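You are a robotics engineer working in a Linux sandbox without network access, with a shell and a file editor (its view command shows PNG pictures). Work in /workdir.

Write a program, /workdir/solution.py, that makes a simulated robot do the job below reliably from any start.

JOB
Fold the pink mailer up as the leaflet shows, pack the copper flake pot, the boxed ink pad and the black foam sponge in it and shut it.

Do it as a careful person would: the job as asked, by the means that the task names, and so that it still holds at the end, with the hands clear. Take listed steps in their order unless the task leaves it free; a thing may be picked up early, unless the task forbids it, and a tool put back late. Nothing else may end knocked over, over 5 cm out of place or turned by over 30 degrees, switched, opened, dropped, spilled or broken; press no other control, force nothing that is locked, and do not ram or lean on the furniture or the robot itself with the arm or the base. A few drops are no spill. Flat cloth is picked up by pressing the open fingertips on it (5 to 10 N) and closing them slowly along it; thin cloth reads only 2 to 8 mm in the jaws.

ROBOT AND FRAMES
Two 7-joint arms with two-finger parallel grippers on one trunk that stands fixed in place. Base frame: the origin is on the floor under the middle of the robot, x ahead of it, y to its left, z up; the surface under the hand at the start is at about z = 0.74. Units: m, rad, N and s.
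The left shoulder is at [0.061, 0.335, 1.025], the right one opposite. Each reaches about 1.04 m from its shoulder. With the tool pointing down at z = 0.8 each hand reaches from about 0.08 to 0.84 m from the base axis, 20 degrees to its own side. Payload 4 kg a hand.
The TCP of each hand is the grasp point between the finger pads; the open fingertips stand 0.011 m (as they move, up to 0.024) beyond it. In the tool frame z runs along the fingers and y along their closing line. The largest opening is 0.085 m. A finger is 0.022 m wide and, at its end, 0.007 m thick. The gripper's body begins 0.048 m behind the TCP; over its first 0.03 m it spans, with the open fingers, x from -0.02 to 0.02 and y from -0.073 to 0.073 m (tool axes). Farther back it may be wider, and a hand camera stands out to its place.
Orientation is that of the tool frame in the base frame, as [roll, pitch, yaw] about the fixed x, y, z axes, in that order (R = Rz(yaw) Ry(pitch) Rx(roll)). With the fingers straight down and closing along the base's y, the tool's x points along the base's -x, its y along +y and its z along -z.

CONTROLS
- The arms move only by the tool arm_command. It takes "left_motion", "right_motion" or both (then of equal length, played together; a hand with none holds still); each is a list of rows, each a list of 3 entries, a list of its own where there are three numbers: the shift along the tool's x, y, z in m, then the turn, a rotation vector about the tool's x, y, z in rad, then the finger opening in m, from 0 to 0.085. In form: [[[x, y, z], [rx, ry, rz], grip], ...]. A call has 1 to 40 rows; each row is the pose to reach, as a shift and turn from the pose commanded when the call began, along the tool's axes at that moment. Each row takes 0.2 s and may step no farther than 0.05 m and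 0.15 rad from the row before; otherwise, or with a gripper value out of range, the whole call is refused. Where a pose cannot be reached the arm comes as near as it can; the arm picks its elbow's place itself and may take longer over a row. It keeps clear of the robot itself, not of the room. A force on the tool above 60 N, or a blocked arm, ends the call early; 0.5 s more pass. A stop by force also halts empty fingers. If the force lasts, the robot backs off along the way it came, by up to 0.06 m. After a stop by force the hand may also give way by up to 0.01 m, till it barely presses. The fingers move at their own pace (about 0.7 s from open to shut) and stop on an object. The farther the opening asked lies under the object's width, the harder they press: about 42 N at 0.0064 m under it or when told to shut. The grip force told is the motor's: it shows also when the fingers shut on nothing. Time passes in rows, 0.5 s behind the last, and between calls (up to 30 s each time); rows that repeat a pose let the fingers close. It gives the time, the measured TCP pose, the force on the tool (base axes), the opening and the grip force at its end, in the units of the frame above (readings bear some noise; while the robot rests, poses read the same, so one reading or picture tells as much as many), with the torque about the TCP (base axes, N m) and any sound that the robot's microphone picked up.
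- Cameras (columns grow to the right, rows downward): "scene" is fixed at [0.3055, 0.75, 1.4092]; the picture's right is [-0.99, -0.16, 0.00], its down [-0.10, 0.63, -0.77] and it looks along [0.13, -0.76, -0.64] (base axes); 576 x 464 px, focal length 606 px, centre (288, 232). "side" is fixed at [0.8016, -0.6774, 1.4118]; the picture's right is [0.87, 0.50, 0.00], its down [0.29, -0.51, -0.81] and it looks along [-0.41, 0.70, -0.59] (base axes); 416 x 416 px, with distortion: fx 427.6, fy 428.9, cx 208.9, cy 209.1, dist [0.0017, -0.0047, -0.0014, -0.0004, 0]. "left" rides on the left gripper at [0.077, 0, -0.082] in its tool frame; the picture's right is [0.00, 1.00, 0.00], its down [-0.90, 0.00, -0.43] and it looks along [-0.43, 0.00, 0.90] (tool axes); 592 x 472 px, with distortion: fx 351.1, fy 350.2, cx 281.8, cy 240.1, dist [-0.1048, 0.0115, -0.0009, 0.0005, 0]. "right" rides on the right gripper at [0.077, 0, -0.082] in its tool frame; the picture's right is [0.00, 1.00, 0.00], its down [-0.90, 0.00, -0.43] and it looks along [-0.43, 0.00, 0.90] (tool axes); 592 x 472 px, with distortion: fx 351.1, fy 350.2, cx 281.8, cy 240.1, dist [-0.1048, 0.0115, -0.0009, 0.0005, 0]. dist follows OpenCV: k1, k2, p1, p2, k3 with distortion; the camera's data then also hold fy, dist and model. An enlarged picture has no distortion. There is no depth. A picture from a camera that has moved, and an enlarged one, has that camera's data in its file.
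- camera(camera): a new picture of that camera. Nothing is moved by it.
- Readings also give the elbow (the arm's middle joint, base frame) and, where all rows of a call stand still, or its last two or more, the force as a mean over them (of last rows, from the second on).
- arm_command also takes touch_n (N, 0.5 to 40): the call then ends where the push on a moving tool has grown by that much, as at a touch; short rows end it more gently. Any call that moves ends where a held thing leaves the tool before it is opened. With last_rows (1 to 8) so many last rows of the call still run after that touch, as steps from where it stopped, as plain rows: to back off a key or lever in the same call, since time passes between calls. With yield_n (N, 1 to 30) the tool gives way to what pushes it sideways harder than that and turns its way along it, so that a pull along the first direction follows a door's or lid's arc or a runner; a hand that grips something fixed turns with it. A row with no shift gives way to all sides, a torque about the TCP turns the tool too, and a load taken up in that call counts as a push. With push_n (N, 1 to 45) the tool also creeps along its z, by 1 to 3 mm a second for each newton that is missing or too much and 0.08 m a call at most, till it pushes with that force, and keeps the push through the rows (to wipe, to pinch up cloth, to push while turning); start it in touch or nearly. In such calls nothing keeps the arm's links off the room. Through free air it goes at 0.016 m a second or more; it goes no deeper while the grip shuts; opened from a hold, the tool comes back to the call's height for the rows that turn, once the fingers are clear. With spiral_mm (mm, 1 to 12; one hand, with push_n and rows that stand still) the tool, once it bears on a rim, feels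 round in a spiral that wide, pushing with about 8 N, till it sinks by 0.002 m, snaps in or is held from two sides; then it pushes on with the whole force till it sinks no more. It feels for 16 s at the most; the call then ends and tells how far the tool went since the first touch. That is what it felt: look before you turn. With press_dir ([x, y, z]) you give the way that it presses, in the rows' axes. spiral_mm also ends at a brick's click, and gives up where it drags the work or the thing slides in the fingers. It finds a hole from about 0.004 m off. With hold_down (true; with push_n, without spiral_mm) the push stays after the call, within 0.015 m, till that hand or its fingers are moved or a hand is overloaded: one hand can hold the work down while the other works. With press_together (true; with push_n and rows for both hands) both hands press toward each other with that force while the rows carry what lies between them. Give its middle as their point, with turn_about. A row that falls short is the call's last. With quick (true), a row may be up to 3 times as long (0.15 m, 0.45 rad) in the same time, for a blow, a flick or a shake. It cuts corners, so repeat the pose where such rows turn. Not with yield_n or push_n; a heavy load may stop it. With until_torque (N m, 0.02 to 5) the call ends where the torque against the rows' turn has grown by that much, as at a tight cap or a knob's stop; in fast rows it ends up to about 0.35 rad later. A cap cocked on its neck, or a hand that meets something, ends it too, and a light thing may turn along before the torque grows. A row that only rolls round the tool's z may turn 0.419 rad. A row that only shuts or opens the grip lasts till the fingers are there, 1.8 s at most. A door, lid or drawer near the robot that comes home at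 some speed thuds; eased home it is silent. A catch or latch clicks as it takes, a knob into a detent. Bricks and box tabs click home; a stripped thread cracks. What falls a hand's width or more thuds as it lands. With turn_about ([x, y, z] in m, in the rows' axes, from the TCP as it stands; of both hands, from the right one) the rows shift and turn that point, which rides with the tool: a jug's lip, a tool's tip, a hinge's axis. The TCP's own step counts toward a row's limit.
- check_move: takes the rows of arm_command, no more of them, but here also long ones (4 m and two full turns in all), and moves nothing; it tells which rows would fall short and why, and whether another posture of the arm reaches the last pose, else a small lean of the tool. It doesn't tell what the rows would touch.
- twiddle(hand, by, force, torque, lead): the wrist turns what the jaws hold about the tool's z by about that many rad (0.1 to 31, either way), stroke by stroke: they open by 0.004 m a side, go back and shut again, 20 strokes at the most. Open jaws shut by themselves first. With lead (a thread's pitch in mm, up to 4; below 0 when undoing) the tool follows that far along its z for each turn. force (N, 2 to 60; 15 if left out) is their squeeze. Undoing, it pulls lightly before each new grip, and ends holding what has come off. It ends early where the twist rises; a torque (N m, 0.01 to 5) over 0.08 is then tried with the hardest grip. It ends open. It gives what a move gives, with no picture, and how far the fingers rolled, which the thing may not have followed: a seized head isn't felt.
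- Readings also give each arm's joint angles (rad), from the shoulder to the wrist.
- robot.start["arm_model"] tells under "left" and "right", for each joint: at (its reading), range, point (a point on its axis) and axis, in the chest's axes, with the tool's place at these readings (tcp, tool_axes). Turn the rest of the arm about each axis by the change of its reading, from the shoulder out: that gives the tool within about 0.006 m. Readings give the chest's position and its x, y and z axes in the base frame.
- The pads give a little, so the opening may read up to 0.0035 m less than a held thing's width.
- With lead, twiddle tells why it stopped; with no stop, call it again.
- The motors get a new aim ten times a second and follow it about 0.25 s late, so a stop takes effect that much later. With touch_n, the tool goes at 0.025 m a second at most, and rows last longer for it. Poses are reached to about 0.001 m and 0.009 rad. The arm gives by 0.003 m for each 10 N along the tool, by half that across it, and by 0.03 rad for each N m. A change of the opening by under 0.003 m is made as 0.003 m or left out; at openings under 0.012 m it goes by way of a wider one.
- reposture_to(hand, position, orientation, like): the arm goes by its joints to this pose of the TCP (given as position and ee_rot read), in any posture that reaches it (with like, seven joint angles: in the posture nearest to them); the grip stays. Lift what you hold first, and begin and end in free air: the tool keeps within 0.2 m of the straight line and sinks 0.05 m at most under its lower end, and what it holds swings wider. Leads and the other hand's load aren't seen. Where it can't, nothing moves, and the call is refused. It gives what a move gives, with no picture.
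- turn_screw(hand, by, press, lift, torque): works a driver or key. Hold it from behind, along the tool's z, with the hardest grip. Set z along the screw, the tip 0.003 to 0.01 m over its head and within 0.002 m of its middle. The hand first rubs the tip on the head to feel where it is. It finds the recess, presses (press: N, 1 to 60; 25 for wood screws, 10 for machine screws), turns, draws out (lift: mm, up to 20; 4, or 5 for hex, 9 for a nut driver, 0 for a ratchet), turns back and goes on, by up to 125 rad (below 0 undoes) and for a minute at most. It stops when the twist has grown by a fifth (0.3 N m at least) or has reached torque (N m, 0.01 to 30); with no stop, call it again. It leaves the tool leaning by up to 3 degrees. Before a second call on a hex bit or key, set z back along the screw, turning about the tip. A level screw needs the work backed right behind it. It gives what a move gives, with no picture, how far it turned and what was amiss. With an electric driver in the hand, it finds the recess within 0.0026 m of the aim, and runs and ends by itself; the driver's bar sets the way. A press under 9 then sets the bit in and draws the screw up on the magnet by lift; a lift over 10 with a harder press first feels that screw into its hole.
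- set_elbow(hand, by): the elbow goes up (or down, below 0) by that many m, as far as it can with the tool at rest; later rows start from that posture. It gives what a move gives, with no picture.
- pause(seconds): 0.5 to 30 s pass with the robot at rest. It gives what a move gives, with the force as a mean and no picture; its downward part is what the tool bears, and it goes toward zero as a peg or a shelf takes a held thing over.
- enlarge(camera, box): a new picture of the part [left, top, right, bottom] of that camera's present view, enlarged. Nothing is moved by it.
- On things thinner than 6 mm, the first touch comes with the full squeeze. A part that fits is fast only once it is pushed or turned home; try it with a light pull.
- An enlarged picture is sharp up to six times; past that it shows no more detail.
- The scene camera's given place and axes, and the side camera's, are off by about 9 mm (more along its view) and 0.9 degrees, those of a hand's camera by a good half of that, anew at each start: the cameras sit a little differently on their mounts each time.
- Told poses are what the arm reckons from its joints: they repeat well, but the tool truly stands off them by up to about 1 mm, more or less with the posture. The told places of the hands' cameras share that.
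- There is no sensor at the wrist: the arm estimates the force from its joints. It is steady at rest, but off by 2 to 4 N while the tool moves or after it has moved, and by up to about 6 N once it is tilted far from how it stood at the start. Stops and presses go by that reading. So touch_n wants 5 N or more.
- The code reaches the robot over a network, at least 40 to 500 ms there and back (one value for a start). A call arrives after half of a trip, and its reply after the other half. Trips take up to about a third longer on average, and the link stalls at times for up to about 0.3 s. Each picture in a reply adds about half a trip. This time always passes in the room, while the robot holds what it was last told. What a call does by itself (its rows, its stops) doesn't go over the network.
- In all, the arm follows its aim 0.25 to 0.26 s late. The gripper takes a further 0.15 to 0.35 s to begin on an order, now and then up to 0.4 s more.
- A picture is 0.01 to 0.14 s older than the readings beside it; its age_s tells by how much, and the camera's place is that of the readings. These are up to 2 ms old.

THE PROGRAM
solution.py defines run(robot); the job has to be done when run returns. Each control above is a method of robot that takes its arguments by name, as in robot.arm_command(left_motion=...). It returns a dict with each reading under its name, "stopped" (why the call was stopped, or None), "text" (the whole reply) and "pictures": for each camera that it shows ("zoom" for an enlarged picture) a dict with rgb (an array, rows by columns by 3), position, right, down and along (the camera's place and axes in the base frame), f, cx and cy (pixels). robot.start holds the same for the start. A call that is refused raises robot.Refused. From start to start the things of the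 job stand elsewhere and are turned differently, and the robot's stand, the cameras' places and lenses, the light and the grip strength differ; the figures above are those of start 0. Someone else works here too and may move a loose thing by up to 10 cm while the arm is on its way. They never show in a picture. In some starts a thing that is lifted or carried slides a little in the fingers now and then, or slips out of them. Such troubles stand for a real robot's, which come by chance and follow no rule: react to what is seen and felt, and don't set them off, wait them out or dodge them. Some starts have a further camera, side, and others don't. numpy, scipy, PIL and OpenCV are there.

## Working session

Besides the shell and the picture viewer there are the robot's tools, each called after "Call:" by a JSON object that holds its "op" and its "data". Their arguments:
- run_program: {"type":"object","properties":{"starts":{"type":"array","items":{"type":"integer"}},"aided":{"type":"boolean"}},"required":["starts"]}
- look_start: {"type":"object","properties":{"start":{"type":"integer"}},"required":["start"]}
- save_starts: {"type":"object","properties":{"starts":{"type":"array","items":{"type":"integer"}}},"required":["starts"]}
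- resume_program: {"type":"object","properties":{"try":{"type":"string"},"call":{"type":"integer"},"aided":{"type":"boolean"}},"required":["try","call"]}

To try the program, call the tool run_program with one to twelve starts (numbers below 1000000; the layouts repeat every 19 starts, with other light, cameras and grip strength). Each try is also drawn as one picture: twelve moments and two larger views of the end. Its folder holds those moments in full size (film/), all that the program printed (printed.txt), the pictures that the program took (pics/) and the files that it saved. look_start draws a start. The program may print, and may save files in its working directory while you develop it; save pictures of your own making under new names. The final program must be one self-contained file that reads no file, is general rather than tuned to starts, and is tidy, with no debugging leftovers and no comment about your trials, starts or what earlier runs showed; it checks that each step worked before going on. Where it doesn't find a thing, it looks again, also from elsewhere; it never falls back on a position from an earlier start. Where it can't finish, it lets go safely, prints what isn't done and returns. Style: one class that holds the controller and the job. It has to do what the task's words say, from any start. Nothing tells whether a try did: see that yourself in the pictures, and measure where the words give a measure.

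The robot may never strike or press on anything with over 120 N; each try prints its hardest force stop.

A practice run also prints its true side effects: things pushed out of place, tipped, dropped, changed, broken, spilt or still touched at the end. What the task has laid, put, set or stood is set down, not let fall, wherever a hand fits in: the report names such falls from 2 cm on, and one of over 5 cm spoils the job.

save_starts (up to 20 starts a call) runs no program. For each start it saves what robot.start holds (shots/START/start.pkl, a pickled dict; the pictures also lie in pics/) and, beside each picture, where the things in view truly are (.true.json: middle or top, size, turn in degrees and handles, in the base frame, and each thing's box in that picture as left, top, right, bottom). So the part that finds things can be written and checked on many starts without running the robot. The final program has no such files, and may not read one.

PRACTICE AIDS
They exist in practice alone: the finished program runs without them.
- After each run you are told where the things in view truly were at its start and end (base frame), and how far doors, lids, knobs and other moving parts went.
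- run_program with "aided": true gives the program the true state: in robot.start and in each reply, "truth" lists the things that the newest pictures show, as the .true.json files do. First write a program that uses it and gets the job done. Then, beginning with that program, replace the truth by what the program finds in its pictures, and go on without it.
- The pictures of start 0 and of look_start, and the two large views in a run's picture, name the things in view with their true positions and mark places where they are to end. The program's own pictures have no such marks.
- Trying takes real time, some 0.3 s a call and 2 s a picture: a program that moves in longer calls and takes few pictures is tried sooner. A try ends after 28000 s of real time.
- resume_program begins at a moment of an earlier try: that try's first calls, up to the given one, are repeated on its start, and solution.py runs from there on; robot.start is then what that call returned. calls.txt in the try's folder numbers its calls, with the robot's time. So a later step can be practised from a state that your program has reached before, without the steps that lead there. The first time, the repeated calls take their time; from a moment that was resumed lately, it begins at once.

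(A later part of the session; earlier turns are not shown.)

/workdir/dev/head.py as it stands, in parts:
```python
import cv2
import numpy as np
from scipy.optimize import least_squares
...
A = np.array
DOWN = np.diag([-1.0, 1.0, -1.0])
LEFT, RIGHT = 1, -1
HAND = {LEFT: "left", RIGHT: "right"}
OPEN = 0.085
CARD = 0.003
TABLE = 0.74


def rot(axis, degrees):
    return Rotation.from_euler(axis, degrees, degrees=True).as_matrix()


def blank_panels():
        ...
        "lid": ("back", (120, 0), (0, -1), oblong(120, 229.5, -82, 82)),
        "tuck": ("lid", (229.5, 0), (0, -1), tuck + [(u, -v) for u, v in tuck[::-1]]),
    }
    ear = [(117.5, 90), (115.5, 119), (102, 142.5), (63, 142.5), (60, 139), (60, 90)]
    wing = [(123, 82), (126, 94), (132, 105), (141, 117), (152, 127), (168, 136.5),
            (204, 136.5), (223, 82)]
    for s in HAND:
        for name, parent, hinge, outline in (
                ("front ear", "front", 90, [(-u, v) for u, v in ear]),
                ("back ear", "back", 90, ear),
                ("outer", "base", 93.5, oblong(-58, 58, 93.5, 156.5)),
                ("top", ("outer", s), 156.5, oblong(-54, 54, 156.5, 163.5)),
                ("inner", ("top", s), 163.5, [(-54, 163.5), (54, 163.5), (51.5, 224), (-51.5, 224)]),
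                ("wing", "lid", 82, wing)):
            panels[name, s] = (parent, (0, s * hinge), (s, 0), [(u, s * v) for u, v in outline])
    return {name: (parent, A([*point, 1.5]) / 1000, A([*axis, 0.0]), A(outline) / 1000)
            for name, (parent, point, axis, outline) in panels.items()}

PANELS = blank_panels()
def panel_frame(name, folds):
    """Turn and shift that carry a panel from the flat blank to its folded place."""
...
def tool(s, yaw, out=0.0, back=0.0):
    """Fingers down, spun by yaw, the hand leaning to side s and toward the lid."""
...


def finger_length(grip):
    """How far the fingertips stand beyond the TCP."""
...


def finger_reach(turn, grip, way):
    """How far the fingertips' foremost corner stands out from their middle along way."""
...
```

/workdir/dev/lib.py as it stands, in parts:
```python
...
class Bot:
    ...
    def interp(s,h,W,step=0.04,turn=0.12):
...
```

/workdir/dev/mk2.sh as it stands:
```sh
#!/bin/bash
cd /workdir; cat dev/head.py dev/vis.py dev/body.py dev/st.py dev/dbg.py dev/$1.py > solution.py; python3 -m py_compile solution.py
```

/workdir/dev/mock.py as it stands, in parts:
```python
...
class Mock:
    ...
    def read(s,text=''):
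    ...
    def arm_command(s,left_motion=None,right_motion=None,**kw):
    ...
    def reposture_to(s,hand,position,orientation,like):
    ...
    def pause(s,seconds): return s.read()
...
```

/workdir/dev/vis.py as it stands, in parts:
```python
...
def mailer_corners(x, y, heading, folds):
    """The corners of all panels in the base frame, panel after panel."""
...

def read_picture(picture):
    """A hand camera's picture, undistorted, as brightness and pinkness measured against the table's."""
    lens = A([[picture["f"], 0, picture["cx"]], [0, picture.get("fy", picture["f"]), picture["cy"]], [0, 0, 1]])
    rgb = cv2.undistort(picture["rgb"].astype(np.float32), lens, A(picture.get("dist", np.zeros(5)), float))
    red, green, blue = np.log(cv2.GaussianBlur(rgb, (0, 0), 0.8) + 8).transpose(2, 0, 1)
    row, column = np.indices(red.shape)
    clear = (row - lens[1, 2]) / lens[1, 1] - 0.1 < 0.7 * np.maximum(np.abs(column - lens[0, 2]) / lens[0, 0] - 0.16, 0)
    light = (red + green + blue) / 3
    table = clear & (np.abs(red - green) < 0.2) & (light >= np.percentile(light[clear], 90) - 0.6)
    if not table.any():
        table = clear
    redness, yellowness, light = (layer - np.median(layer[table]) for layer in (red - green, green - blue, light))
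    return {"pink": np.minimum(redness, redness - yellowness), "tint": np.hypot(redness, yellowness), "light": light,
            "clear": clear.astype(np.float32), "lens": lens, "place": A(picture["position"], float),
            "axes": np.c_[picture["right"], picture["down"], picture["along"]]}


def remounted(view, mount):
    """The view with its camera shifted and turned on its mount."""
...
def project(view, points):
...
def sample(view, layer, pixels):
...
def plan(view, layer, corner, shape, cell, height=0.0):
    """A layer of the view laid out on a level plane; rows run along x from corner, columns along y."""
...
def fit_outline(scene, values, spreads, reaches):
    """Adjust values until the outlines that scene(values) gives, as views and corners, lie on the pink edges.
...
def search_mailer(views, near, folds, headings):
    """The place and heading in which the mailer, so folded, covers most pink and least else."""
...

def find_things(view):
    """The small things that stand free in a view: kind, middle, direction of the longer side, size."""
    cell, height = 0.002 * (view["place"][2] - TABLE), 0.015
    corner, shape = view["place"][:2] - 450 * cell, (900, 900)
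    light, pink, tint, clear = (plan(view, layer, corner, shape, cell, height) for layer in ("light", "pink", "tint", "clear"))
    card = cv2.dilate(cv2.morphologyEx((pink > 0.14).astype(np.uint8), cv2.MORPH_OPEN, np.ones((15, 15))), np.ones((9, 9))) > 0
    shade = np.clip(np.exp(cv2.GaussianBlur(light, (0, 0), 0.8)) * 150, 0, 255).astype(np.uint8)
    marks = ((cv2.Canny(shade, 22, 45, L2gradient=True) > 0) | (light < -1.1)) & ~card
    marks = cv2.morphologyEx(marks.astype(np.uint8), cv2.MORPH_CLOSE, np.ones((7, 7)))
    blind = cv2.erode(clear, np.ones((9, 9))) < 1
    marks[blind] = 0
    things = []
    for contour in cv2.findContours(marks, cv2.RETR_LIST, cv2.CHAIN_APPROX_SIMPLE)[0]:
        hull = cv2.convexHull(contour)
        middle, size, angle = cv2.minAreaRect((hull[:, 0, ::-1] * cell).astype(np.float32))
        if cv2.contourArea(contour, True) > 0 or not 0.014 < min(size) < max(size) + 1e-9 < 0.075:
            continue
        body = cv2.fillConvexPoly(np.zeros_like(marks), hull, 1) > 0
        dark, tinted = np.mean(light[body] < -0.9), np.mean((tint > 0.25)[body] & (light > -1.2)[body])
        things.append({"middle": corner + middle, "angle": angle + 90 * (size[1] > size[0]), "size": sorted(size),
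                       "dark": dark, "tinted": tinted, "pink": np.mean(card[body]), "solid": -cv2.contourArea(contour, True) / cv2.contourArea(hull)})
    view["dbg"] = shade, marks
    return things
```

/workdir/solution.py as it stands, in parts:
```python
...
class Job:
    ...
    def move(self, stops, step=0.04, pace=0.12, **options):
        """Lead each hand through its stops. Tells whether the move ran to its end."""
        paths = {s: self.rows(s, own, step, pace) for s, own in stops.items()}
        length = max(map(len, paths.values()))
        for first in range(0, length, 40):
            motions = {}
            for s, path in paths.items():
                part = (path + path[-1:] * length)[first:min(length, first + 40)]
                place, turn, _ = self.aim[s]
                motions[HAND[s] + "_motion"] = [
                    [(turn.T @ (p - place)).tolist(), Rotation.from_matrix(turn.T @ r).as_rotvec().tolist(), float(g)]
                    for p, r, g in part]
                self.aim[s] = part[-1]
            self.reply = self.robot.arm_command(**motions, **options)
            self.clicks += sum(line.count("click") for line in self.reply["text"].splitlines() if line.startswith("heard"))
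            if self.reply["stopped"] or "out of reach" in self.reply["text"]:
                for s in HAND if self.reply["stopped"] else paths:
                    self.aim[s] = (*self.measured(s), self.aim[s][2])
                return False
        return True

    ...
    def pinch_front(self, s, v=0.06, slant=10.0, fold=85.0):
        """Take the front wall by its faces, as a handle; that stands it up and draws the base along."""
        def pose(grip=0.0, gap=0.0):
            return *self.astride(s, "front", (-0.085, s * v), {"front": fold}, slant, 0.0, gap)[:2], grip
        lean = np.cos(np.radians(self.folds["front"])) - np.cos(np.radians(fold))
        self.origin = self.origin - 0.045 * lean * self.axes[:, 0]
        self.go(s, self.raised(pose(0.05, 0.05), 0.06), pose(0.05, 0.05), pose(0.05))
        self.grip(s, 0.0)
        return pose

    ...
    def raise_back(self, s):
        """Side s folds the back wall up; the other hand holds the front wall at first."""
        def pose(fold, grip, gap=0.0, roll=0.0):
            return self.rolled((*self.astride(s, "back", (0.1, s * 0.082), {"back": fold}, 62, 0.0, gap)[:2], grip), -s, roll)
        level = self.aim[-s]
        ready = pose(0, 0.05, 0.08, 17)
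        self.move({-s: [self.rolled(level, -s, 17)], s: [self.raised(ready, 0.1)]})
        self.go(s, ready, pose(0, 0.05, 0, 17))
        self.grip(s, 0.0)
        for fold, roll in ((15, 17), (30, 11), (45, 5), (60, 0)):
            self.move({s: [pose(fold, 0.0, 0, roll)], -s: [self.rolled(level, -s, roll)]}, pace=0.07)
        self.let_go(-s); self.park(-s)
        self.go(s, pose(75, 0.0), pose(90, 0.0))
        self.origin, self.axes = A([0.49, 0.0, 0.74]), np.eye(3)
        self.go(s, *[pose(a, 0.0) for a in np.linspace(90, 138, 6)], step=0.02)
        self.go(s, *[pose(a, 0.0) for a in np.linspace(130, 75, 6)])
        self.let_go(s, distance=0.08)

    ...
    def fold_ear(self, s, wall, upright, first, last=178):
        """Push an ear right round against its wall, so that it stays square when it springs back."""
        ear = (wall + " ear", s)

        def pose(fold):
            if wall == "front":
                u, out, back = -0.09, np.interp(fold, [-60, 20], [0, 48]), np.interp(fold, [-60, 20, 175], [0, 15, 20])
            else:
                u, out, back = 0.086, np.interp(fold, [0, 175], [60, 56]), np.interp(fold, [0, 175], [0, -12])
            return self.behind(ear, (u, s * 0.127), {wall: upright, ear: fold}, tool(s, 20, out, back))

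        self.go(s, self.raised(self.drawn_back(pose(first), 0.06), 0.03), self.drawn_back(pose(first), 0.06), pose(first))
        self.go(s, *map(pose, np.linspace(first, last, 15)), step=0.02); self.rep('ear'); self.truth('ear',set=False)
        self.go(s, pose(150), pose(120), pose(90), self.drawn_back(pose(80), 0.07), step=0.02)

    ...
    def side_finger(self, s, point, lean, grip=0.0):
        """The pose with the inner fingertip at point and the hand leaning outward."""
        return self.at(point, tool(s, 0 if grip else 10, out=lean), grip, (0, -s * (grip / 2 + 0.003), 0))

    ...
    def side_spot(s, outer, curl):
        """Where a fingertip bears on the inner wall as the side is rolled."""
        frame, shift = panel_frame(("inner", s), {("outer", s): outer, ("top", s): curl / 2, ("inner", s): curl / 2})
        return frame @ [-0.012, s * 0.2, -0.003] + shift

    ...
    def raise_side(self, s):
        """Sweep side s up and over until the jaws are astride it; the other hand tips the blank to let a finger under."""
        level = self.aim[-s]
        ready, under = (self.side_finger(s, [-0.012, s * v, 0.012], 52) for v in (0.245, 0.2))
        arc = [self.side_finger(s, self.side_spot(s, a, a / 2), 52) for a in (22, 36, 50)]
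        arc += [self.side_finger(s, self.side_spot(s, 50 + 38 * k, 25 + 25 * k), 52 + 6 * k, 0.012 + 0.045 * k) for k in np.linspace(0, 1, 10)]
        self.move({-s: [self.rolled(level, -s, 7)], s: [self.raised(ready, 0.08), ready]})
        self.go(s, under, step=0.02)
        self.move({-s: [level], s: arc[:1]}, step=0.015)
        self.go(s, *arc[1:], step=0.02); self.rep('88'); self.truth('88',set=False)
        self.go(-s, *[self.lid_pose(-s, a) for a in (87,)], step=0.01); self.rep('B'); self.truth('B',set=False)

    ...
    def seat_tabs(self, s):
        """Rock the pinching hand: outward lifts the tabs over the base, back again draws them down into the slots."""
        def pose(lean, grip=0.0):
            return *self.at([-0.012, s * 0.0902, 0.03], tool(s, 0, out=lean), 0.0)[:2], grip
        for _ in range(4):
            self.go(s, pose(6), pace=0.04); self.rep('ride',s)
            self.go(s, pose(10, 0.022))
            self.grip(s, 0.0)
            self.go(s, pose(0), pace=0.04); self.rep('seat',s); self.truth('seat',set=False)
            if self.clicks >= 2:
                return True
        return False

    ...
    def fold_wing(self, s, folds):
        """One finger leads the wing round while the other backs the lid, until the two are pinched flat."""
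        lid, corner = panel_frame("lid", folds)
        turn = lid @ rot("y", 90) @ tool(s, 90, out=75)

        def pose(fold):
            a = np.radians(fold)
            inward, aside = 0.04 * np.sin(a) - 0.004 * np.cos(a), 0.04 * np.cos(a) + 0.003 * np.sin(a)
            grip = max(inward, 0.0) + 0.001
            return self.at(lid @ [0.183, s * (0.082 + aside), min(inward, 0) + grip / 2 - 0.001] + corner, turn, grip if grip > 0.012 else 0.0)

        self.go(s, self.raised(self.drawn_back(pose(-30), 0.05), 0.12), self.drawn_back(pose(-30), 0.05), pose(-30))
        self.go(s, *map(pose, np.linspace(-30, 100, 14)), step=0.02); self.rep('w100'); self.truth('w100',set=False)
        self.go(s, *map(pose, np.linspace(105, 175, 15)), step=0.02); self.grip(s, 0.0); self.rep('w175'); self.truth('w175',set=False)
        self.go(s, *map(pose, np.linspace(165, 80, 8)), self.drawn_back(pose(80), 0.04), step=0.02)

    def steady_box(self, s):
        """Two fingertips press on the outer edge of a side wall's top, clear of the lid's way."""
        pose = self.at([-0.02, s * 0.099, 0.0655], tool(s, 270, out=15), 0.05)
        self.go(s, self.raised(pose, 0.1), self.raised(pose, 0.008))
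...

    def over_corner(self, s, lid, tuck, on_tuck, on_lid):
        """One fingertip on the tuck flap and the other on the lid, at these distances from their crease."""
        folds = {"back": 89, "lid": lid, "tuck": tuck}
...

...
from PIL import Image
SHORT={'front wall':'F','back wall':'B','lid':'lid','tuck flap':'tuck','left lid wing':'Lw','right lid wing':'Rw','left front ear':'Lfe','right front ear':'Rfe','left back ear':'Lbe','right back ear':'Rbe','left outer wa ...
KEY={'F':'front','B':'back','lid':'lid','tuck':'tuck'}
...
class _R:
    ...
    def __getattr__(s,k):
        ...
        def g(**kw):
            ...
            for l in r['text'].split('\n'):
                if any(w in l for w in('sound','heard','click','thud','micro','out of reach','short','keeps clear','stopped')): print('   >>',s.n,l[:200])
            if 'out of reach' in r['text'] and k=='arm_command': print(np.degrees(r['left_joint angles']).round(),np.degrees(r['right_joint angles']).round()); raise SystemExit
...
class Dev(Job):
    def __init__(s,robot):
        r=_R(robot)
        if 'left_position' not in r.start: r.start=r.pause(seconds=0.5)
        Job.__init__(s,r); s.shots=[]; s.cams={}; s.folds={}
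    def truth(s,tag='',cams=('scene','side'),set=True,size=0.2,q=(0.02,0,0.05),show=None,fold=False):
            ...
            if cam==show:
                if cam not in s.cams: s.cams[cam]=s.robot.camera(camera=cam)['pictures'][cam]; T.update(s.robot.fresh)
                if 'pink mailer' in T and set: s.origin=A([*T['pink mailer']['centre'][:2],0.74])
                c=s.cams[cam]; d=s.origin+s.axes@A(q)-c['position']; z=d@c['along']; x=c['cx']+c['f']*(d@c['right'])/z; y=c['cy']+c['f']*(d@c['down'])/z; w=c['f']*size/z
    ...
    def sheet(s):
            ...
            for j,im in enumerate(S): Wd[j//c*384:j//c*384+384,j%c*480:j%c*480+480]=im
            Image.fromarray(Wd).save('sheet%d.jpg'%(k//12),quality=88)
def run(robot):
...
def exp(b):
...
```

```bash
cd /workdir && python3 - <<'E'
s=open('dev/vis.py').read()
i=s.index('def find_things')
s=s[:i]+'''def find_things(view):
    """The small things that stand free in a view: kind, middle, direction of the longer side, size."""
    cell = 0.002 * (view["place"][2] - TABLE)
    corner, shape = view["place"][:2] - 450 * cell, (900, 900)
    light, pink, tint, clear = (plan(view, layer, corner, shape, cell, 0.015) for layer in ("light", "pink", "tint", "clear"))
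    card = cv2.dilate(cv2.morphologyEx((pink > 0.14).astype(np.uint8), cv2.MORPH_OPEN, np.ones((15, 15))), np.ones((9, 9))) > 0
    ground = card | ((tint < 0.2) & (light > -0.8))
    shade = np.clip(np.exp(cv2.GaussianBlur(light, (0, 0), 0.8)) * 150, 0, 255).astype(np.uint8)
    marks = ((cv2.Canny(shade, 22, 45, L2gradient=True) > 0) | (light < -1.1)) & ~card & (cv2.erode(clear, np.ones((9, 9))) > 0.99)
    marks = cv2.morphologyEx(marks.astype(np.uint8), cv2.MORPH_CLOSE, np.ones((7, 7)))
    things = []
    for contour in cv2.findContours(marks, cv2.RETR_LIST, cv2.CHAIN_APPROX_SIMPLE)[0]:
        hull = cv2.convexHull(contour)
        middle, size, angle = cv2.minAreaRect((hull[:, 0, ::-1] * cell).astype(np.float32))
        width, length = sorted(size)
        if cv2.contourArea(contour, True) > 0 or width < 0.015 or not 0.028 < length < 0.072:
            continue
        body = cv2.fillConvexPoly(np.zeros_like(marks), hull, 1)
        around = cv2.dilate(body, np.ones((21, 21))) > body
        inside = body > 0
        if clear[around].min() < 0.99 or ground[around].mean() < 0.7 or card[inside].mean() > 0.4:
            continue
        dark = np.mean(light[inside] < -0.9)
        if dark < 0.15 and width < 0.021:
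            continue
        kind = INK_PAD if dark < 0.15 else SPONGE if length > 1.45 * width else POT
        things.append({"kind": kind, "middle": corner + middle, "angle": angle + 90 * (size[1] > size[0]),
                       "width": width, "length": length})
    return things


def free_table(views, place):
    """Whether some view shows bare table all round a place."""
    for view in views:
        light, tint, clear = (plan(view, layer, place - 0.06, (30, 30), 0.004) for layer in ("light", "tint", "clear"))
        if clear.min() > 0.99 and tint.max() < 0.18 and light.min() > -0.7 and np.ptp(light) < 0.35:
            return True
    return False


'''
open('dev/vis.py','w').write(s)
h=open('dev/head.py').read()
h=h.replace("import cv2\n","import re\n\nimport cv2\n",1).replace("TABLE = 0.74\n",'''TABLE = 0.74
BENCH = A([0.49, 0.0, TABLE])  # where both arms reach every fold
POT, INK_PAD, SPONGE = "copper flake pot", "boxed ink pad", "black foam sponge"
# kind -> its place in the mailer, its width, the lean that keeps the hand off the open lid
GOODS = {POT: ((0.027, 0.024), 0.037, 15), SPONGE: ((0.024, -0.031), 0.024, 15), INK_PAD: ((-0.018, 0.014), 0.035, 0)}
''')
open('dev/head.py','w').write(h)
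E
cat > dev/body.py <<'E'
class Job:
    def __init__(self, robot):
        self.robot = robot
        self.reply = robot.start
        self.aim = {s: (*self.measured(s), float(np.clip(self.opening(s), 0, OPEN))) for s in HAND}
        self.mounts = {s: np.zeros(6) for s in HAND}
        self.origin, self.heading = BENCH, 0.0
        self.folds = {name: 0.0 for name in PANELS if name != "base"}
        self.goods = {}
        self.overview = []
        self.clicks = 0

    # ---- arms

    def measured(self, s):
        angles = self.reply[HAND[s] + "_ee_rot"]
        return A(self.reply[HAND[s] + "_position"]), Rotation.from_euler("xyz", angles).as_matrix()

    def opening(self, s):
        return self.reply[HAND[s] + "_opening"]

    def force(self, s):
        return A(self.reply[HAND[s] + "_wrist_force"])

    @staticmethod
    def swing_and_spin(s, turn):
        """Split an orientation into its lean and a spin within the wrist's range."""
        axis = np.cross([0, 0, -1.0], turn[:, 2])
        size = np.linalg.norm(axis)
        swing = axis * (np.arctan2(size, -turn[2, 2]) / size if size > 1e-9 else 0)
        flat = cv2.Rodrigues(swing)[0].T @ turn @ DOWN
        spin = np.degrees(np.arctan2(flat[1, 0], flat[0, 0]))
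        return swing, s * ((s * spin + 45) % 360 - 45)

    def rows(self, s, stops, step, pace):
        """Poses from the present aim through the stops, at most step and pace apart."""
        poses, last = [], self.aim[s]
        for stop in stops:
            (swing0, spin0), (swing1, spin1) = (self.swing_and_spin(s, p[1]) for p in (last, stop))
            angle = np.linalg.norm(swing1 - swing0) + np.radians(abs(spin1 - spin0))
            count = int(max(np.linalg.norm(stop[0] - last[0]) / step, angle / pace)) + 1
            for k in np.arange(1, count + 1) / count:
                turn = cv2.Rodrigues(swing0 + k * (swing1 - swing0))[0] @ rot("z", spin0 + k * (spin1 - spin0)) @ DOWN
                poses.append((last[0] + k * (stop[0] - last[0]), turn, stop[2]))
            last = stop
        return poses

    def move(self, stops, step=0.04, pace=0.12, carrying=False, **options):
        """Lead each hand through its stops. Tells whether it got there without the touch asked for.

        Card that slides off the fingers reads as a lost load, which ends a move only when carrying.
        """
        hitches = 0
        while stops:
            paths = {s: self.rows(s, own, step, pace) for s, own in stops.items()}
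            length, before, motions = min(40, max(map(len, paths.values()))), dict(self.aim), {}
            for s, path in paths.items():
                part = (path + path[-1:] * length)[:length]
                place, turn, _ = self.aim[s]
                motions[HAND[s] + "_motion"] = [
                    [(turn.T @ (p - place)).tolist(), Rotation.from_matrix(turn.T @ r).as_rotvec().tolist(), float(g)]
                    for p, r, g in part]
                self.aim[s] = part[-1]
            self.reply = self.robot.arm_command(**motions, **options)
            text = self.reply["text"]
            self.clicks += sum(line.count("click") for line in text.splitlines() if line.startswith("heard"))
            hitch = re.search(r"(?:stopped in|out of reach.*?) row (\d+).*", text)
            if not hitch and not self.reply["stopped"]:
                stops = {s: path[length:] for s, path in paths.items() if path[length:]}
                continue
            row, reason = (int(hitch[1]), hitch[0]) if hitch else (length, str(self.reply["stopped"]))
            for s in HAND if self.reply["stopped"] else paths:
                self.aim[s] = (*self.measured(s), paths[s][min(row, len(paths[s])) - 1][2] if s in paths else before[s][2])
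            slid, short = "held thing" in reason, re.search(r"short by ([\d.]+) m", reason)
            hitches += 1
            if "touch_n" in options and not slid and not short:
                return False
            if hitches > 8 or not (slid and not carrying or short and float(short[1]) < 0.02):
                raise RuntimeError(reason)
            stops = {s: paths[s][min(row, len(paths[s])) - slid:] if s in paths else [before[s]] * slid for s in HAND}
            stops = {s: own for s, own in stops.items() if own}
        return True

    def go(self, s, *stops, **options):
        return self.move({s: stops}, **options)

    def grip(self, s, grip):
        self.go(s, *[(*self.aim[s][:2], grip)] * 4)

    def let_go(self, s, grip=0.04, distance=0.06):
        self.grip(s, grip)
        self.go(s, self.drawn_back(self.aim[s], distance))

    def way_out(self, s):
        """Stops that take a hand straight up, then out to its own side."""
        return [self.raised(self.aim[s], max(0.0, 1.0 - self.aim[s][0][2])), (A([0.42, s * 0.36, 1.02]), tool(s, 90), self.aim[s][2])]

    def park(self, *sides):
        self.move({s: self.way_out(s) for s in sides})

    def settle_arms(self):
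        """Give both arms the posture from which the wrists have most room."""
        for s in HAND:
            place, turn = A([0.42, s * 0.36, 1.02]), tool(s, 90)
            self.reply = self.robot.reposture_to(
                hand=HAND[s], position=place.tolist(), orientation=Rotation.from_matrix(turn).as_euler("xyz").tolist(),
                like=[0.0, 0.25, 0.0, 1.6, 0.0, 1.3, 1.5])
            self.aim[s] = (place, turn, self.aim[s][2])

    def bear_down(self, s, newtons):
        """Lower a hand that is in touch until it presses with about that force."""
        for _ in range(4):
            missing = newtons - self.force(s)[2]
            if missing < 3:
                break
            self.go(s, self.raised(self.aim[s], -min(missing / 2800, 0.012)), step=0.006)

    def ease_off(self, s):
        """Take the load off a pressing hand, then lift it."""
        pose = (*self.measured(s), self.aim[s][2])
        self.go(s, self.raised(pose, 0.005), self.raised(pose, 0.02), step=0.01)

    # ---- poses, given in the mailer's frame

    @property
    def axes(self):
        return rot("z", self.heading)

    def at(self, tip, turn, grip, offset=(0, 0, 0)):
        """The pose that puts the middle of the fingertips (plus offset, in tool axes) at tip."""
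        turn = self.axes @ turn
        return self.origin + self.axes @ A(tip, float) - turn @ (A(offset) + [0, 0, finger_length(grip)]), turn, grip

    def against(self, point, way, turn, grip):
        """The pose in which the fingertips, pushing along way, just reach point."""
        way = A(way, float)
        return self.at(A(point) - way * finger_reach(turn, grip, way), turn, grip)

    def behind(self, panel, uv, folds, turn):
        """The shut fingertips on the outer face of a panel, at its flat coordinates uv."""
        frame, shift = panel_frame(panel, folds)
        return self.against(frame @ [*uv, 0] + shift, frame[:, 2], turn, 0.0)

    def astride(self, s, panel, uv, folds, slant, grip, gap=0.0):
        """The fingertips either side of a wall at uv, come from its free edge and slant degrees from side s."""
        axis = PANELS[panel][2]
        frame, shift = panel_frame(panel, folds)
        z = -np.cos(np.radians(slant)) * np.cross([0, 0, 1.0], axis) - np.sin(np.radians(slant)) * A([0, s, 0])
        y = A([0, 0, -s * axis[1]])
        return *self.at(frame @ (A([*uv, CARD / 2]) - gap * z) + shift, frame @ np.c_[np.cross(y, z), y, z], 0.0)[:2], grip

    def rolled(self, pose, s, degrees):
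        """A pose carried round the blank's edge on side s, which lifts the other side."""
        turn = self.axes @ rot("x", -s * degrees) @ self.axes.T
        pivot = self.origin + self.axes @ [0, s * 0.145, 0]
        return pivot + turn @ (pose[0] - pivot), turn @ pose[1], pose[2]

    @staticmethod
    def raised(pose, height):
        return pose[0] + [0, 0, height], pose[1], pose[2]

    @staticmethod
    def drawn_back(pose, distance):
        return pose[0] - distance * pose[1][:, 2], pose[1], pose[2]

    # ---- looking

    @staticmethod
    def viewpoint(target, turn, distance):
        """The pose from which the hand's camera sees target that far off, clear of the fingers."""
        return A(target) - turn @ (A([0.077, 0, -0.082]) + distance * A([-0.22, 0, 0.975])), turn, 0.0

    def photograph(self, poses, via=False):
        """Views from these poses of the hands, which may go by way of their parking places."""
        self.move({s: self.way_out(s) * via + [pose, pose] for s, pose in poses.items()})
        views = [dict(read_picture(self.robot.camera(camera=HAND[s])["pictures"][HAND[s]]), side=s) for s in poses]
        return [remounted(view, self.mounts[view["side"]]) for view in views]

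    def overlook(self, x, y=0.22, distance=0.5):
        return self.photograph({s: self.viewpoint([x, s * y, TABLE], tool(s, 0, back=8), distance) for s in HAND})

    def survey(self):
        """Find the flat blank, and learn from its outline how the hands' cameras sit on their mounts."""
        self.settle_arms()
        self.mounts = {s: np.zeros(6) for s in HAND}
        views = self.overlook(0.37) + self.overlook(0.57)
        x, y, heading = search_mailer(views, BENCH[:2], {}, range(-180, 180, 5))
        middle = A([x, y, TABLE]) + rot("z", heading) @ [0.05, 0, 0]
        self.park(LEFT, RIGHT)
        for s in HAND:
            for yaw in (0, 90, 180):
                views += self.photograph({s: self.viewpoint(middle, tool(s, yaw, out=15, back=-8), 0.36)})
            self.park(s)

        def scene(values):
            corners = mailer_corners(*values[:3], {})
            return [(remounted(view, values[3:9] if view["side"] == LEFT else values[9:]), corners) for view in views]

        spreads = A([0.02, 0.02, 5] + ([0.005] * 3 + [0.01] * 3) * 2)
        values, met = fit_outline(scene, [x, y, heading] + [0] * 12, spreads, (24, 14, 8, 5, 4))
        self.note("survey", met, values)  #D
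        if met < 0.8:
            raise RuntimeError("the flat blank was not found")
        self.origin, self.heading = A([*values[:2], TABLE]), values[2]
        self.mounts = {LEFT: values[3:9], RIGHT: values[9:]}
        self.overview = [view for view, _ in scene(values)[:4]]

    def fit_mailer(self, views, place, folds):
        """The share of the outline met, and the place and folds that meet it best, starting from those given."""
        def scene(values):
            corners = mailer_corners(*values[:3], dict(zip(folds, values[3:])))
            return [(view, corners) for view in views]

        spreads = A([0.015, 0.015, 5] + [2 if abs(angle) < 4 else 6 for angle in folds.values()])
        values, met = fit_outline(scene, [*place, *folds.values()], spreads, (24, 14, 8, 5, 4))
        return met, values

    def locate(self, expected=(), sides=tuple(HAND)):
        """Measure the mailer's place and folds; expected names those that should have changed."""
        guesses = [{**self.folds, **dict(expected)}, self.folds][:1 + bool(expected)]
        for lean, distance in ((38, 0.42), (24, 0.5), (50, 0.45)):
            corners = mailer_corners(*self.origin[:2], self.heading, guesses[0])
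            middle = (corners.min(0) + corners.max(0)) / 2
            middle[2] = TABLE + 0.03
            views = self.photograph({s: self.viewpoint(middle, tool(s, 90, out=lean), distance) for s in sides}, via=True)
            fits = [self.fit_mailer(views, (*self.origin[:2], self.heading), folds) for folds in guesses]
            if max(fit[0] for fit in fits) < 0.75:
                headings = self.heading + np.arange(-60, 61, 6)
                fits += [self.fit_mailer(views, search_mailer(views, self.origin[:2], folds, headings), folds) for folds in guesses]
            met, values = max(fits, key=lambda fit: fit[0])
            self.note("locate", met, values, views)  #D
            if met > 0.65:
                self.origin, self.heading = A([*values[:2], TABLE]), (values[2] + 180) % 360 - 180
                self.folds = dict(zip(self.folds, values[3:]))
                self.park(*sides)
                return
        raise RuntimeError("the mailer was not recognised")

    def look_closer(self, place, kind=None):
        """The thing nearest to a place, seen from just above it, or None."""
        for distance in (0.24, 0.4, 0.24, 0.24):
            s = LEFT if place[1] > 0 else RIGHT
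            if self.aim[-s][0][2] < 1.0 or s * self.aim[-s][0][1] > -0.3:
                self.park(-s)
            view, = self.photograph({s: self.viewpoint([*place, TABLE + 0.015], tool(s, 90, out=5), distance)})
            things = [thing for thing in find_things(view) if kind in (None, thing["kind"])]
            thing = min(things, key=lambda thing: np.linalg.norm(thing["middle"] - place), default=None)
            self.note("thing", thing, view)  #D
            if thing is None or np.linalg.norm(thing["middle"] - place) > 0.14:
                if distance > 0.3:
                    break
            elif distance < 0.3 and np.linalg.norm(thing["middle"] - place) < 0.025:
                self.goods[thing["kind"]] = thing
                return thing
            else:
                place = thing["middle"]
        return None

    def find_goods(self, kinds, views=()):
        """Search the table, in the views given and then in new ones, until these goods are found."""
        for row in (None, (0.37,), (0.57,), (0.3, 0.3, 0.38), (0.5, 0.3, 0.38), (0.65, 0.3, 0.38), (0.4, 0.5, 0.38), (0.6, 0.5, 0.38)):
            if row:
                self.park(LEFT, RIGHT)
                views = self.overlook(*row)
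            tried = []
            for thing in sorted((thing for view in views for thing in find_things(view)), key=lambda thing: thing["middle"][0]):
                place = thing["middle"]
                known = tried + [good["middle"] for good in self.goods.values()]
                if np.hypot(place[0], abs(place[1]) - 0.2) < 0.75 and all(np.linalg.norm(place - other) > 0.035 for other in known):
                    tried.append(place)
                    self.look_closer(place)
                if set(kinds) <= set(self.goods):
                    return
        raise RuntimeError("not found: " + ", ".join(set(kinds) - set(self.goods)))

E
cat > dev/st.py <<'E'
    # ---- goods

    @staticmethod
    def over_thing(place, height, closing, lean, width, grip):
        """The pose that grips a thing of that width along the direction closing, the hand leaning toward its camera."""
        turn = rot("z", closing - 90) @ rot("y", -lean) @ DOWN
        return A([*place, TABLE + height + 0.007]) - turn @ [0, 0, finger_length(width)], turn, grip

    def pick_up(self, kind, lean):
        """Find one of the goods afresh and grip it. Gives the hand and its closing direction."""
        thing = self.look_closer(self.goods.pop(kind)["middle"], kind) if kind in self.goods else None
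        if thing is None:
            self.find_goods([kind])
            thing = self.goods[kind]
        place, width = thing["middle"], GOODS[kind][1]
        s = LEFT if place[1] > 0 else RIGHT
        corners = mailer_corners(*self.origin[:2], self.heading, self.folds)
        others = [good["middle"] for good in self.goods.values() if good is not thing] + list(corners[corners[:, 2] > TABLE + 0.02, :2])

        def merit(closing):
            reach = 0.04 * rot("z", closing)[:2, 0]
            room = min([0.05] + [np.linalg.norm(place + way * reach - other) for way in (1, -1) for other in others])
            return room - 1e-5 * abs(s * (closing - 90) - 60)

        spins = (s * (thing["angle"] + A([0, 180] if kind == SPONGE else [0, 90, 180, 270])) + 20) % 360 - 20
        closing = max((90 + s * spin for spin in spins if spin < 200), key=merit)
        pose = self.over_thing(place, 0, closing, lean, width, width + 0.028)
        self.go(s, self.raised(pose, 0.09), self.raised(pose, 0.035))
        if not self.go(s, pose, step=0.01, touch_n=14):
            raise RuntimeError("a finger landed on something beside the " + kind)
        self.grip(s, width - (0.012 if kind == SPONGE else 0.007))
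        self.note("picked", s)  #D
        if kind != SPONGE and self.opening(s) < width - 0.006:
            raise RuntimeError("the fingers missed the " + kind)
        return s, closing

    def set_down(self, s, pose):
        """Lower what the hand holds until it stands, and leave it there."""
        self.go(s, self.raised(pose, 0.02), step=0.02, carrying=True)
        self.go(s, self.raised(pose, -0.0005), step=0.01, carrying=True, touch_n=10)
        self.note("set", s)  #D
        if self.aim[s][0][2] > pose[0][2] + 0.012:
            raise RuntimeError("something is in the way below")

    def in_the_way(self, place):
        """Whether the blank, as it is turned round, or a folding hand would sweep a place."""
        centres = (self.origin[:2], BENCH[:2], (min(self.origin[0], 0.45), 0))
        return any(np.linalg.norm(place - centre) < room for centre, room in zip(centres, (0.34, 0.42, 0.38)))

    def put_aside(self, kind):
        start = self.goods[kind]["middle"]
        spots = [A([x, np.sign(start[1]) * y]) for x in np.arange(0.3, 0.66, 0.02) for y in np.arange(0.4, 0.54, 0.02)]
        spots = [spot for spot in spots if not self.in_the_way(0.97 * spot) and free_table(self.overview, spot)
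                 and all(np.linalg.norm(spot - good["middle"]) > 0.11 for name, good in self.goods.items() if name != kind)]
        if not spots:
            raise RuntimeError("no room to put the " + kind + " aside")
        spot = min(spots, key=lambda spot: np.linalg.norm(spot - start))
        s, closing = self.pick_up(kind, 0)
        width = GOODS[kind][1]
        pose = self.over_thing(spot, 0, closing, 0, width, self.aim[s][2])
        self.go(s, self.raised(self.aim[s], 0.04), self.raised(pose, 0.04), step=0.02, carrying=True)
        self.set_down(s, pose)
        self.let_go(s, width + 0.02, 0.09)
        self.goods[kind]["middle"] = spot

    def clear_table(self):
        self.find_goods(GOODS, self.overview)
        for kind in sorted(GOODS, key=lambda kind: -abs(self.goods[kind]["middle"][1])):
            if self.in_the_way(self.goods[kind]["middle"]):
                self.put_aside(kind)
        self.locate()

    def contents(self, s):
        """A map of the mailer's floor in millimetres, from u = -55 and v = -85: where something lies on it."""
        view, = self.photograph({s: self.viewpoint(self.origin + self.axes @ [-0.01, 0, 0], tool(s, 90, out=13), 0.37)}, via=True)
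        grid = np.dstack([*(np.indices((110, 170)) - A([55, 85])[:, None, None]) / 1000, np.full((110, 170), 0.02)])
        pixels = project(view, self.origin + grid @ self.axes.T)
        taken = (sample(view, "pink", pixels) < 0.14) | (sample(view, "light", pixels) < -1.6)
        self.note("contents", view, taken)  #D
        return cv2.morphologyEx(taken.astype(np.uint8), cv2.MORPH_OPEN, np.ones((7, 7)))

    def pack(self, kind):
        spot, width, lean = GOODS[kind]
        s, _ = self.pick_up(kind, lean)
        pose = self.over_thing((self.origin + self.axes @ [*spot, 0])[:2], CARD, self.heading + 90, lean, width, self.aim[s][2])
        above = self.raised(pose, 0.085)
        beside = above[0] + self.axes @ [-0.02, s * 0.16, 0], *above[1:]
        self.go(s, self.raised(self.aim[s], 0.06), beside, above, step=0.03, carrying=True)
        self.set_down(s, pose)
        self.grip(s, (width if kind == SPONGE else self.opening(s)) + 0.007)
        self.go(s, (*above[:2], self.aim[s][2]), (*beside[:2], self.aim[s][2]), step=0.02)
        self.contents(s)
        self.park(s)

    # ---- folds

    def hold_base(self, s, lean):
        """Press the base on the table with both fingertips, the hand leaning away from the front wall."""
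        spin = (180 + s * self.heading + 42) % 360 - 42
        turn = rot("z", s * (np.clip(spin, -20, 295) - spin)) @ tool(s, 180, back=lean)
        pose = self.against([0.03, -s * 0.015, CARD], [0, 0, -1], turn, OPEN)
        self.go(s, self.raised(pose, 0.16), self.raised(pose, 0.005))
        self.go(s, self.raised(pose, -0.008), step=0.006)
        self.bear_down(s, 42)

    def front_finger(self, s, lean):
        """The shut fingers' back toward the front wall, in the spin that suits this wrist."""
        return tool(s, 90 if 0 <= (90 + s * self.heading) % 360 < 200 else 270, back=lean)

    def lift_front_edge(self, s):
        """Push on the front wall's cut edge and lift it by friction, so that a finger can get under."""
        def tip(angle, radius, height=-0.0015):
            a = np.radians(angle)
            return self.at([-0.0632 - radius * np.cos(a), s * 0.035, height + radius * np.sin(a)], self.front_finger(s, 3), 0.0)

        self.go(s, tip(0, 0.07, 0.12), tip(0, 0.07, 0.006))
        self.go(s, tip(0, 0.07), tip(0, 0.048), step=0.004)
        self.note("preload", s)  #D
        self.go(s, *[tip(a, 0.048) for a in range(5, 56, 10)], step=0.004)
        self.go(s, tip(55, 0.07), tip(40, 0.1), step=0.02)

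    def push_front(self, s, to):
        turn, start = self.front_finger(s, -25), self.folds["front"]
        arc = [self.behind("front", (-0.107, s * 0.035), {"front": a}, turn) for a in np.linspace(max(20, start - 25), to, 10)]
        if start < 45:
            way_in = [self.against([u, s * 0.035, z], [0, 0, -1], turn, 0.0) for u, z in ((-0.14, 0.04), (-0.135, 0.0005), (-0.112, 0.0005))]
        else:
            way_in = [(arc[0][0] + self.axes @ [-0.02, 0, z], *arc[0][1:]) for z in (0.05, 0.01)]
        self.go(s, self.raised(way_in[0], 0.08), way_in[0])
        self.go(s, *way_in[1:], *arc, step=0.015)
        self.note("pushed", s)  #D
        self.go(s, *arc[-2:0:-1], self.raised(arc[1], 0.06), step=0.02)

    def start_front(self):
        holder = LEFT if (self.origin + self.axes @ [0.3, 0, 0])[1] > 0 else RIGHT
        self.hold_base(holder, 16)
        if self.folds["front"] < 6:
            self.lift_front_edge(-holder)
            self.locate({"front": 12}, [-holder])
        if self.folds["front"] < 4.5:
            raise RuntimeError("the front wall's edge did not lift")
        self.push_front(-holder, 125)
        self.ease_off(holder)
        self.locate({"front": 68})

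    def pinch_front(self, s, v, slant, fold):
        """Take the front wall by its faces, as a handle; that stands it up and draws the base along."""
        def pose(grip=0.0, gap=0.0):
            return self.astride(s, "front", (-0.085, s * v), {"front": fold}, slant, grip, gap)

        self.origin = self.origin - 0.045 * (np.cos(np.radians(self.folds["front"])) - np.cos(np.radians(fold))) * self.axes[:, 0]
        self.go(s, self.raised(pose(0.05, 0.05), 0.06), pose(0.05, 0.05), pose(0.05))
        self.pinch(s)
        return pose

    def pinch(self, s):
        self.grip(s, 0.0)
        if not 0.001 < self.opening(s) < 0.007:
            raise RuntimeError("the fingers did not close on the card")

    def slide_to(self, s, pose, origin):
        """Slide the mailer, held in pose(), to origin and turn it square to the robot."""
        start, heading, stops = self.origin, self.heading, []
        for k in np.linspace(0, 1, 2 + int(abs(heading) / 5))[1:]:
            self.origin, self.heading = start + min(2 * k, 1) * (origin - start), heading * (1 - k)
            stops.append(pose())
        self.go(s, *stops, step=0.015, pace=0.08)

    def square_up(self):
        s = LEFT if self.heading > 0 else RIGHT
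        pose = self.pinch_front(s, 0.03, 0, np.clip(self.folds["front"] + 4, 72, 88))
        self.slide_to(s, pose, A([min(self.origin[0], 0.45), 0, TABLE]))
        self.let_go(s)
        self.locate()

    def crease_front(self):
        self.hold_base(LEFT, 30)
        self.push_front(RIGHT, 170)
        self.ease_off(LEFT)
        self.locate({"front": 85, ("front ear", LEFT): -36, ("front ear", RIGHT): -36})

    def crease_back(self, s=RIGHT):
        """One hand tips the blank by its front wall, so that the other can take the back wall and fold it."""
        def pose(fold, grip=0.0, gap=0.0, roll=0.0):
            return self.rolled(self.astride(s, "back", (0.1, s * 0.082), {"back": fold}, 62, grip, gap), -s, roll)

        level = self.pinch_front(-s, 0.04, 0, 88)()
        ready = pose(0, 0.05, 0.08, 17)
        self.move({-s: [self.rolled(level, -s, 17)], s: [self.raised(ready, 0.1)]})
        self.go(s, ready, pose(0, 0.05, 0, 17))
        self.pinch(s)
        for fold, roll in ((15, 17), (30, 11), (45, 5), (60, 0)):
            self.move({s: [pose(fold, roll=roll)], -s: [self.rolled(level, -s, roll)]}, pace=0.07)
        self.let_go(-s)
        self.park(-s)
        self.go(s, pose(75), pose(90))
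        self.slide_to(s, lambda: pose(90), BENCH)
        self.go(s, *map(pose, np.linspace(90, 138, 6)), step=0.02)
        self.note("back", s)  #D
        self.go(s, *map(pose, np.linspace(130, 75, 6)))
        self.let_go(s, distance=0.08)
        self.locate({"back": 65})

    def push_ear(self, s, wall, upright):
        """Push an ear right round against its wall, so that it stays square when it springs back."""
        ear = (wall + " ear", s)

        def pose(fold):
            if wall == "front":
                u, out, back = -0.09, np.interp(fold, [-60, 20], [0, 48]), np.interp(fold, [-60, 20, 175], [0, 15, 20])
            else:
                u, out, back = 0.086, np.interp(fold, [0, 175], [60, 56]), np.interp(fold, [0, 175], [0, -12])
            return self.behind(ear, (u, s * 0.127), {wall: upright, ear: fold}, tool(s, 20, out, back))

        first = min(self.folds[ear] - 30, 30)
        self.go(s, self.raised(self.drawn_back(pose(first), 0.06), 0.03), self.drawn_back(pose(first), 0.06), pose(first))
        self.go(s, *map(pose, np.linspace(first, 178, 15)), step=0.02)
        self.note("ear", s)  #D
        self.go(s, pose(150), pose(120), pose(90), self.drawn_back(pose(80), 0.07), step=0.02)

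    def fold_front_ear(self, s):
        self.slide_to(-s, self.pinch_front(-s, 0.06, 10, 85), BENCH)
        self.push_ear(s, "front", 85)
        self.let_go(-s)
        self.locate({("front ear", s): 90})

    def lid_pose(self, s, fold, grip=0.0, gap=0.0):
        """The hand astride the lid's side; the lid's own crease gives a little as the back wall is raised by it."""
        folds = {"back": fold, "lid": np.interp(fold, [55, 87], [0, 3.5])}
        return self.astride(s, "lid", (0.2, s * 0.072), folds, 70, grip, gap)

    def hold_lid(self, s, to):
        start = self.folds["back"] + 0.5 * self.folds["lid"]
        ready = self.lid_pose(s, start, 0.06, 0.09)
        self.go(s, self.raised(ready, 0.05), ready, self.lid_pose(s, start, 0.06))
        self.pinch(s)
        self.go(s, *[self.lid_pose(s, fold) for fold in np.linspace(start, to, 4)], step=0.02)
        self.slide_to(s, lambda: self.lid_pose(s, to), BENCH)

    def fold_back_ear(self, s):
        self.hold_lid(-s, 75)
        self.push_ear(s, "back", 75)
        self.let_go(-s, distance=0.09)
        self.locate({("back ear", s): 90})

    def side_finger(self, s, point, lean, grip=0.0):
        """The pose with the inner fingertip at point and the hand leaning outward."""
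        return self.at(point, tool(s, 0 if grip else 10, out=lean), grip, (0, -s * (grip / 2 + 0.003), 0))

    @staticmethod
    def side_spot(s, outer, curl):
        """Where a fingertip bears on the inner wall as the side is rolled."""
        frame, shift = panel_frame(("inner", s), {("outer", s): outer, ("top", s): curl / 2, ("inner", s): curl / 2})
        return frame @ [-0.012, s * 0.2, -0.003] + shift

    def side_astride(self, s, curl):
        point, lean = self.side_spot(s, 90, curl), np.interp(curl, [50, 90, 135, 180], [58, 36, 14, 0])
        return self.side_finger(s, point, lean, (0.098 - s * point[1]) / np.cos(np.radians(lean)) - 0.006)

    def roll_side(self, s):
        """Sweep side s up and over until the jaws are astride it; the other hand tips the blank to let a finger under."""
        level = self.aim[-s]
        ready, under = (self.side_finger(s, [-0.012, s * v, 0.012], 52) for v in (0.245, 0.2))
        arc = [self.side_finger(s, self.side_spot(s, a, a / 2), 52) for a in (22, 36, 50)]
        arc += [self.side_finger(s, self.side_spot(s, 50 + 38 * k, 25 + 25 * k), 52 + 6 * k, 0.012 + 0.045 * k) for k in np.linspace(0, 1, 10)]
        self.move({-s: [self.rolled(level, -s, 7)], s: [self.raised(ready, 0.08), ready]})
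        self.go(s, under, step=0.02)
        self.move({-s: [level], s: arc[:1]}, step=0.015)
        self.go(s, *arc[1:], step=0.02)
        self.note("side88")  #D
        self.go(-s, self.lid_pose(-s, 87), step=0.01)
        self.go(s, *[self.side_astride(s, curl) for curl in range(55, 181, 5)])
        self.note("side180")  #D
        self.grip(s, 0.0)

    def seat_tabs(self, s):
        """Rock the pinching hand: outward lifts the tabs over the base, back again draws them down into the slots."""
        def pose(lean, grip=0.0):
            return *self.at([-0.012, s * 0.0902, 0.03], tool(s, 0, out=lean), 0.0)[:2], grip

        for _ in range(6):
            self.note("seat", s)  #D
            if self.clicks:
                return
            if self.opening(s) > 0.0112:
                self.go(s, pose(6), pace=0.04)
            self.go(s, pose(10, 0.022))
            self.grip(s, 0.0)
            self.go(s, pose(0), pace=0.04)
        raise RuntimeError("the side wall's tabs did not click")

    def fold_side(self, s):
        self.hold_lid(-s, 72)
        self.clicks = 0
        self.roll_side(s)
        self.seat_tabs(s)
        self.let_go(s)
        self.let_go(-s, distance=0.09)
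        self.locate({"back": 84, ("outer", s): 90, ("top", s): 80, ("inner", s): 100})

    def push_tuck(self, s):
        def pose(fold):
            return self.behind("tuck", (0.272, s * 0.03), {"back": 87, "lid": 3.5, "tuck": fold}, tool(s, 90, out=15))

        self.go(s, self.raised(pose(-25), 0.06), pose(-25))
        self.go(s, *map(pose, np.linspace(-25, 118, 10)), step=0.02)
        self.go(s, pose(90), pose(60), self.raised(pose(45), 0.04), step=0.02)

    def pinch_wing(self, s, folds):
        """One finger leads the wing round while the other backs the lid, until the two are pinched flat."""
        lid, corner = panel_frame("lid", folds)
        turn = lid @ rot("y", 90) @ tool(s, 90, out=75)

        def pose(fold):
            a = np.radians(fold)
            inward, aside = 0.04 * np.sin(a) - 0.004 * np.cos(a), 0.04 * np.cos(a) + 0.003 * np.sin(a)
            grip = max(inward, 0.0) + 0.001
            return self.at(lid @ [0.183, s * (0.082 + aside), min(inward, 0) + grip / 2 - 0.001] + corner, turn, grip if grip > 0.012 else 0.0)

        ready = self.drawn_back(pose(-30), 0.05)
        self.go(s, self.raised(ready, 0.12), ready, pose(-30))
        self.go(s, *map(pose, np.linspace(-30, 100, 14)), *map(pose, np.linspace(105, 175, 15)), step=0.02)
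        self.grip(s, 0.0)
        self.note("wing", s)  #D
        self.go(s, *map(pose, np.linspace(165, 80, 8)), self.drawn_back(pose(80), 0.04), step=0.02)

    def fold_tuck_and_wing(self):
        self.hold_lid(LEFT, 87)
        self.push_tuck(RIGHT)
        self.park(RIGHT)
        self.pinch_wing(RIGHT, {"back": 87, "lid": 3.5})
        self.let_go(LEFT, distance=0.09)
        self.locate({"tuck": 65, ("wing", RIGHT): 99})

    def steady_box(self, s):
        """Two fingertips press on the outer edge of a side wall's top, clear of the lid's way."""
        pose = self.at([-0.02, s * 0.099, 0.0655], tool(s, 270, out=15), 0.05)
        self.go(s, self.raised(pose, 0.1), self.raised(pose, 0.008))
        self.go(s, self.raised(pose, -0.003), step=0.005)
        self.bear_down(s, 18)

    def fold_last_wing(self):
        self.steady_box(RIGHT)
        self.pinch_wing(LEFT, {"back": self.folds["back"], "lid": self.folds["lid"]})
        self.ease_off(RIGHT)
        self.locate({("wing", LEFT): 99})

    def over_corner(self, s, lid, tuck, on_tuck, on_lid):
        """One fingertip on the tuck flap and the other on the lid, at these distances from their crease."""
        folds = {"back": 89, "lid": lid, "tuck": tuck}
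        front, back = (frame @ [0.2295 + distance, s * 0.03, 0] + shift
                       for (frame, shift), distance in ((panel_frame("tuck", folds), on_tuck), (panel_frame("lid", folds), -on_lid)))
        span = back - front
        lean, grip = min(np.degrees(np.arctan2(-span[2], span[0])), np.interp(lid, [5, 35], [0, 20])), np.linalg.norm(span)
        return self.at(front + rot("y", lean) @ [grip / 2, 0, 0], tool(s, 270, back=lean), grip)

    def shut_lid(self, s=LEFT):
        """The open jaws ride on the corner of lid and tuck flap, and steer the flap in behind the front wall."""
        def press(lid):
            frame, shift = panel_frame("lid", {"back": 89, "lid": lid})
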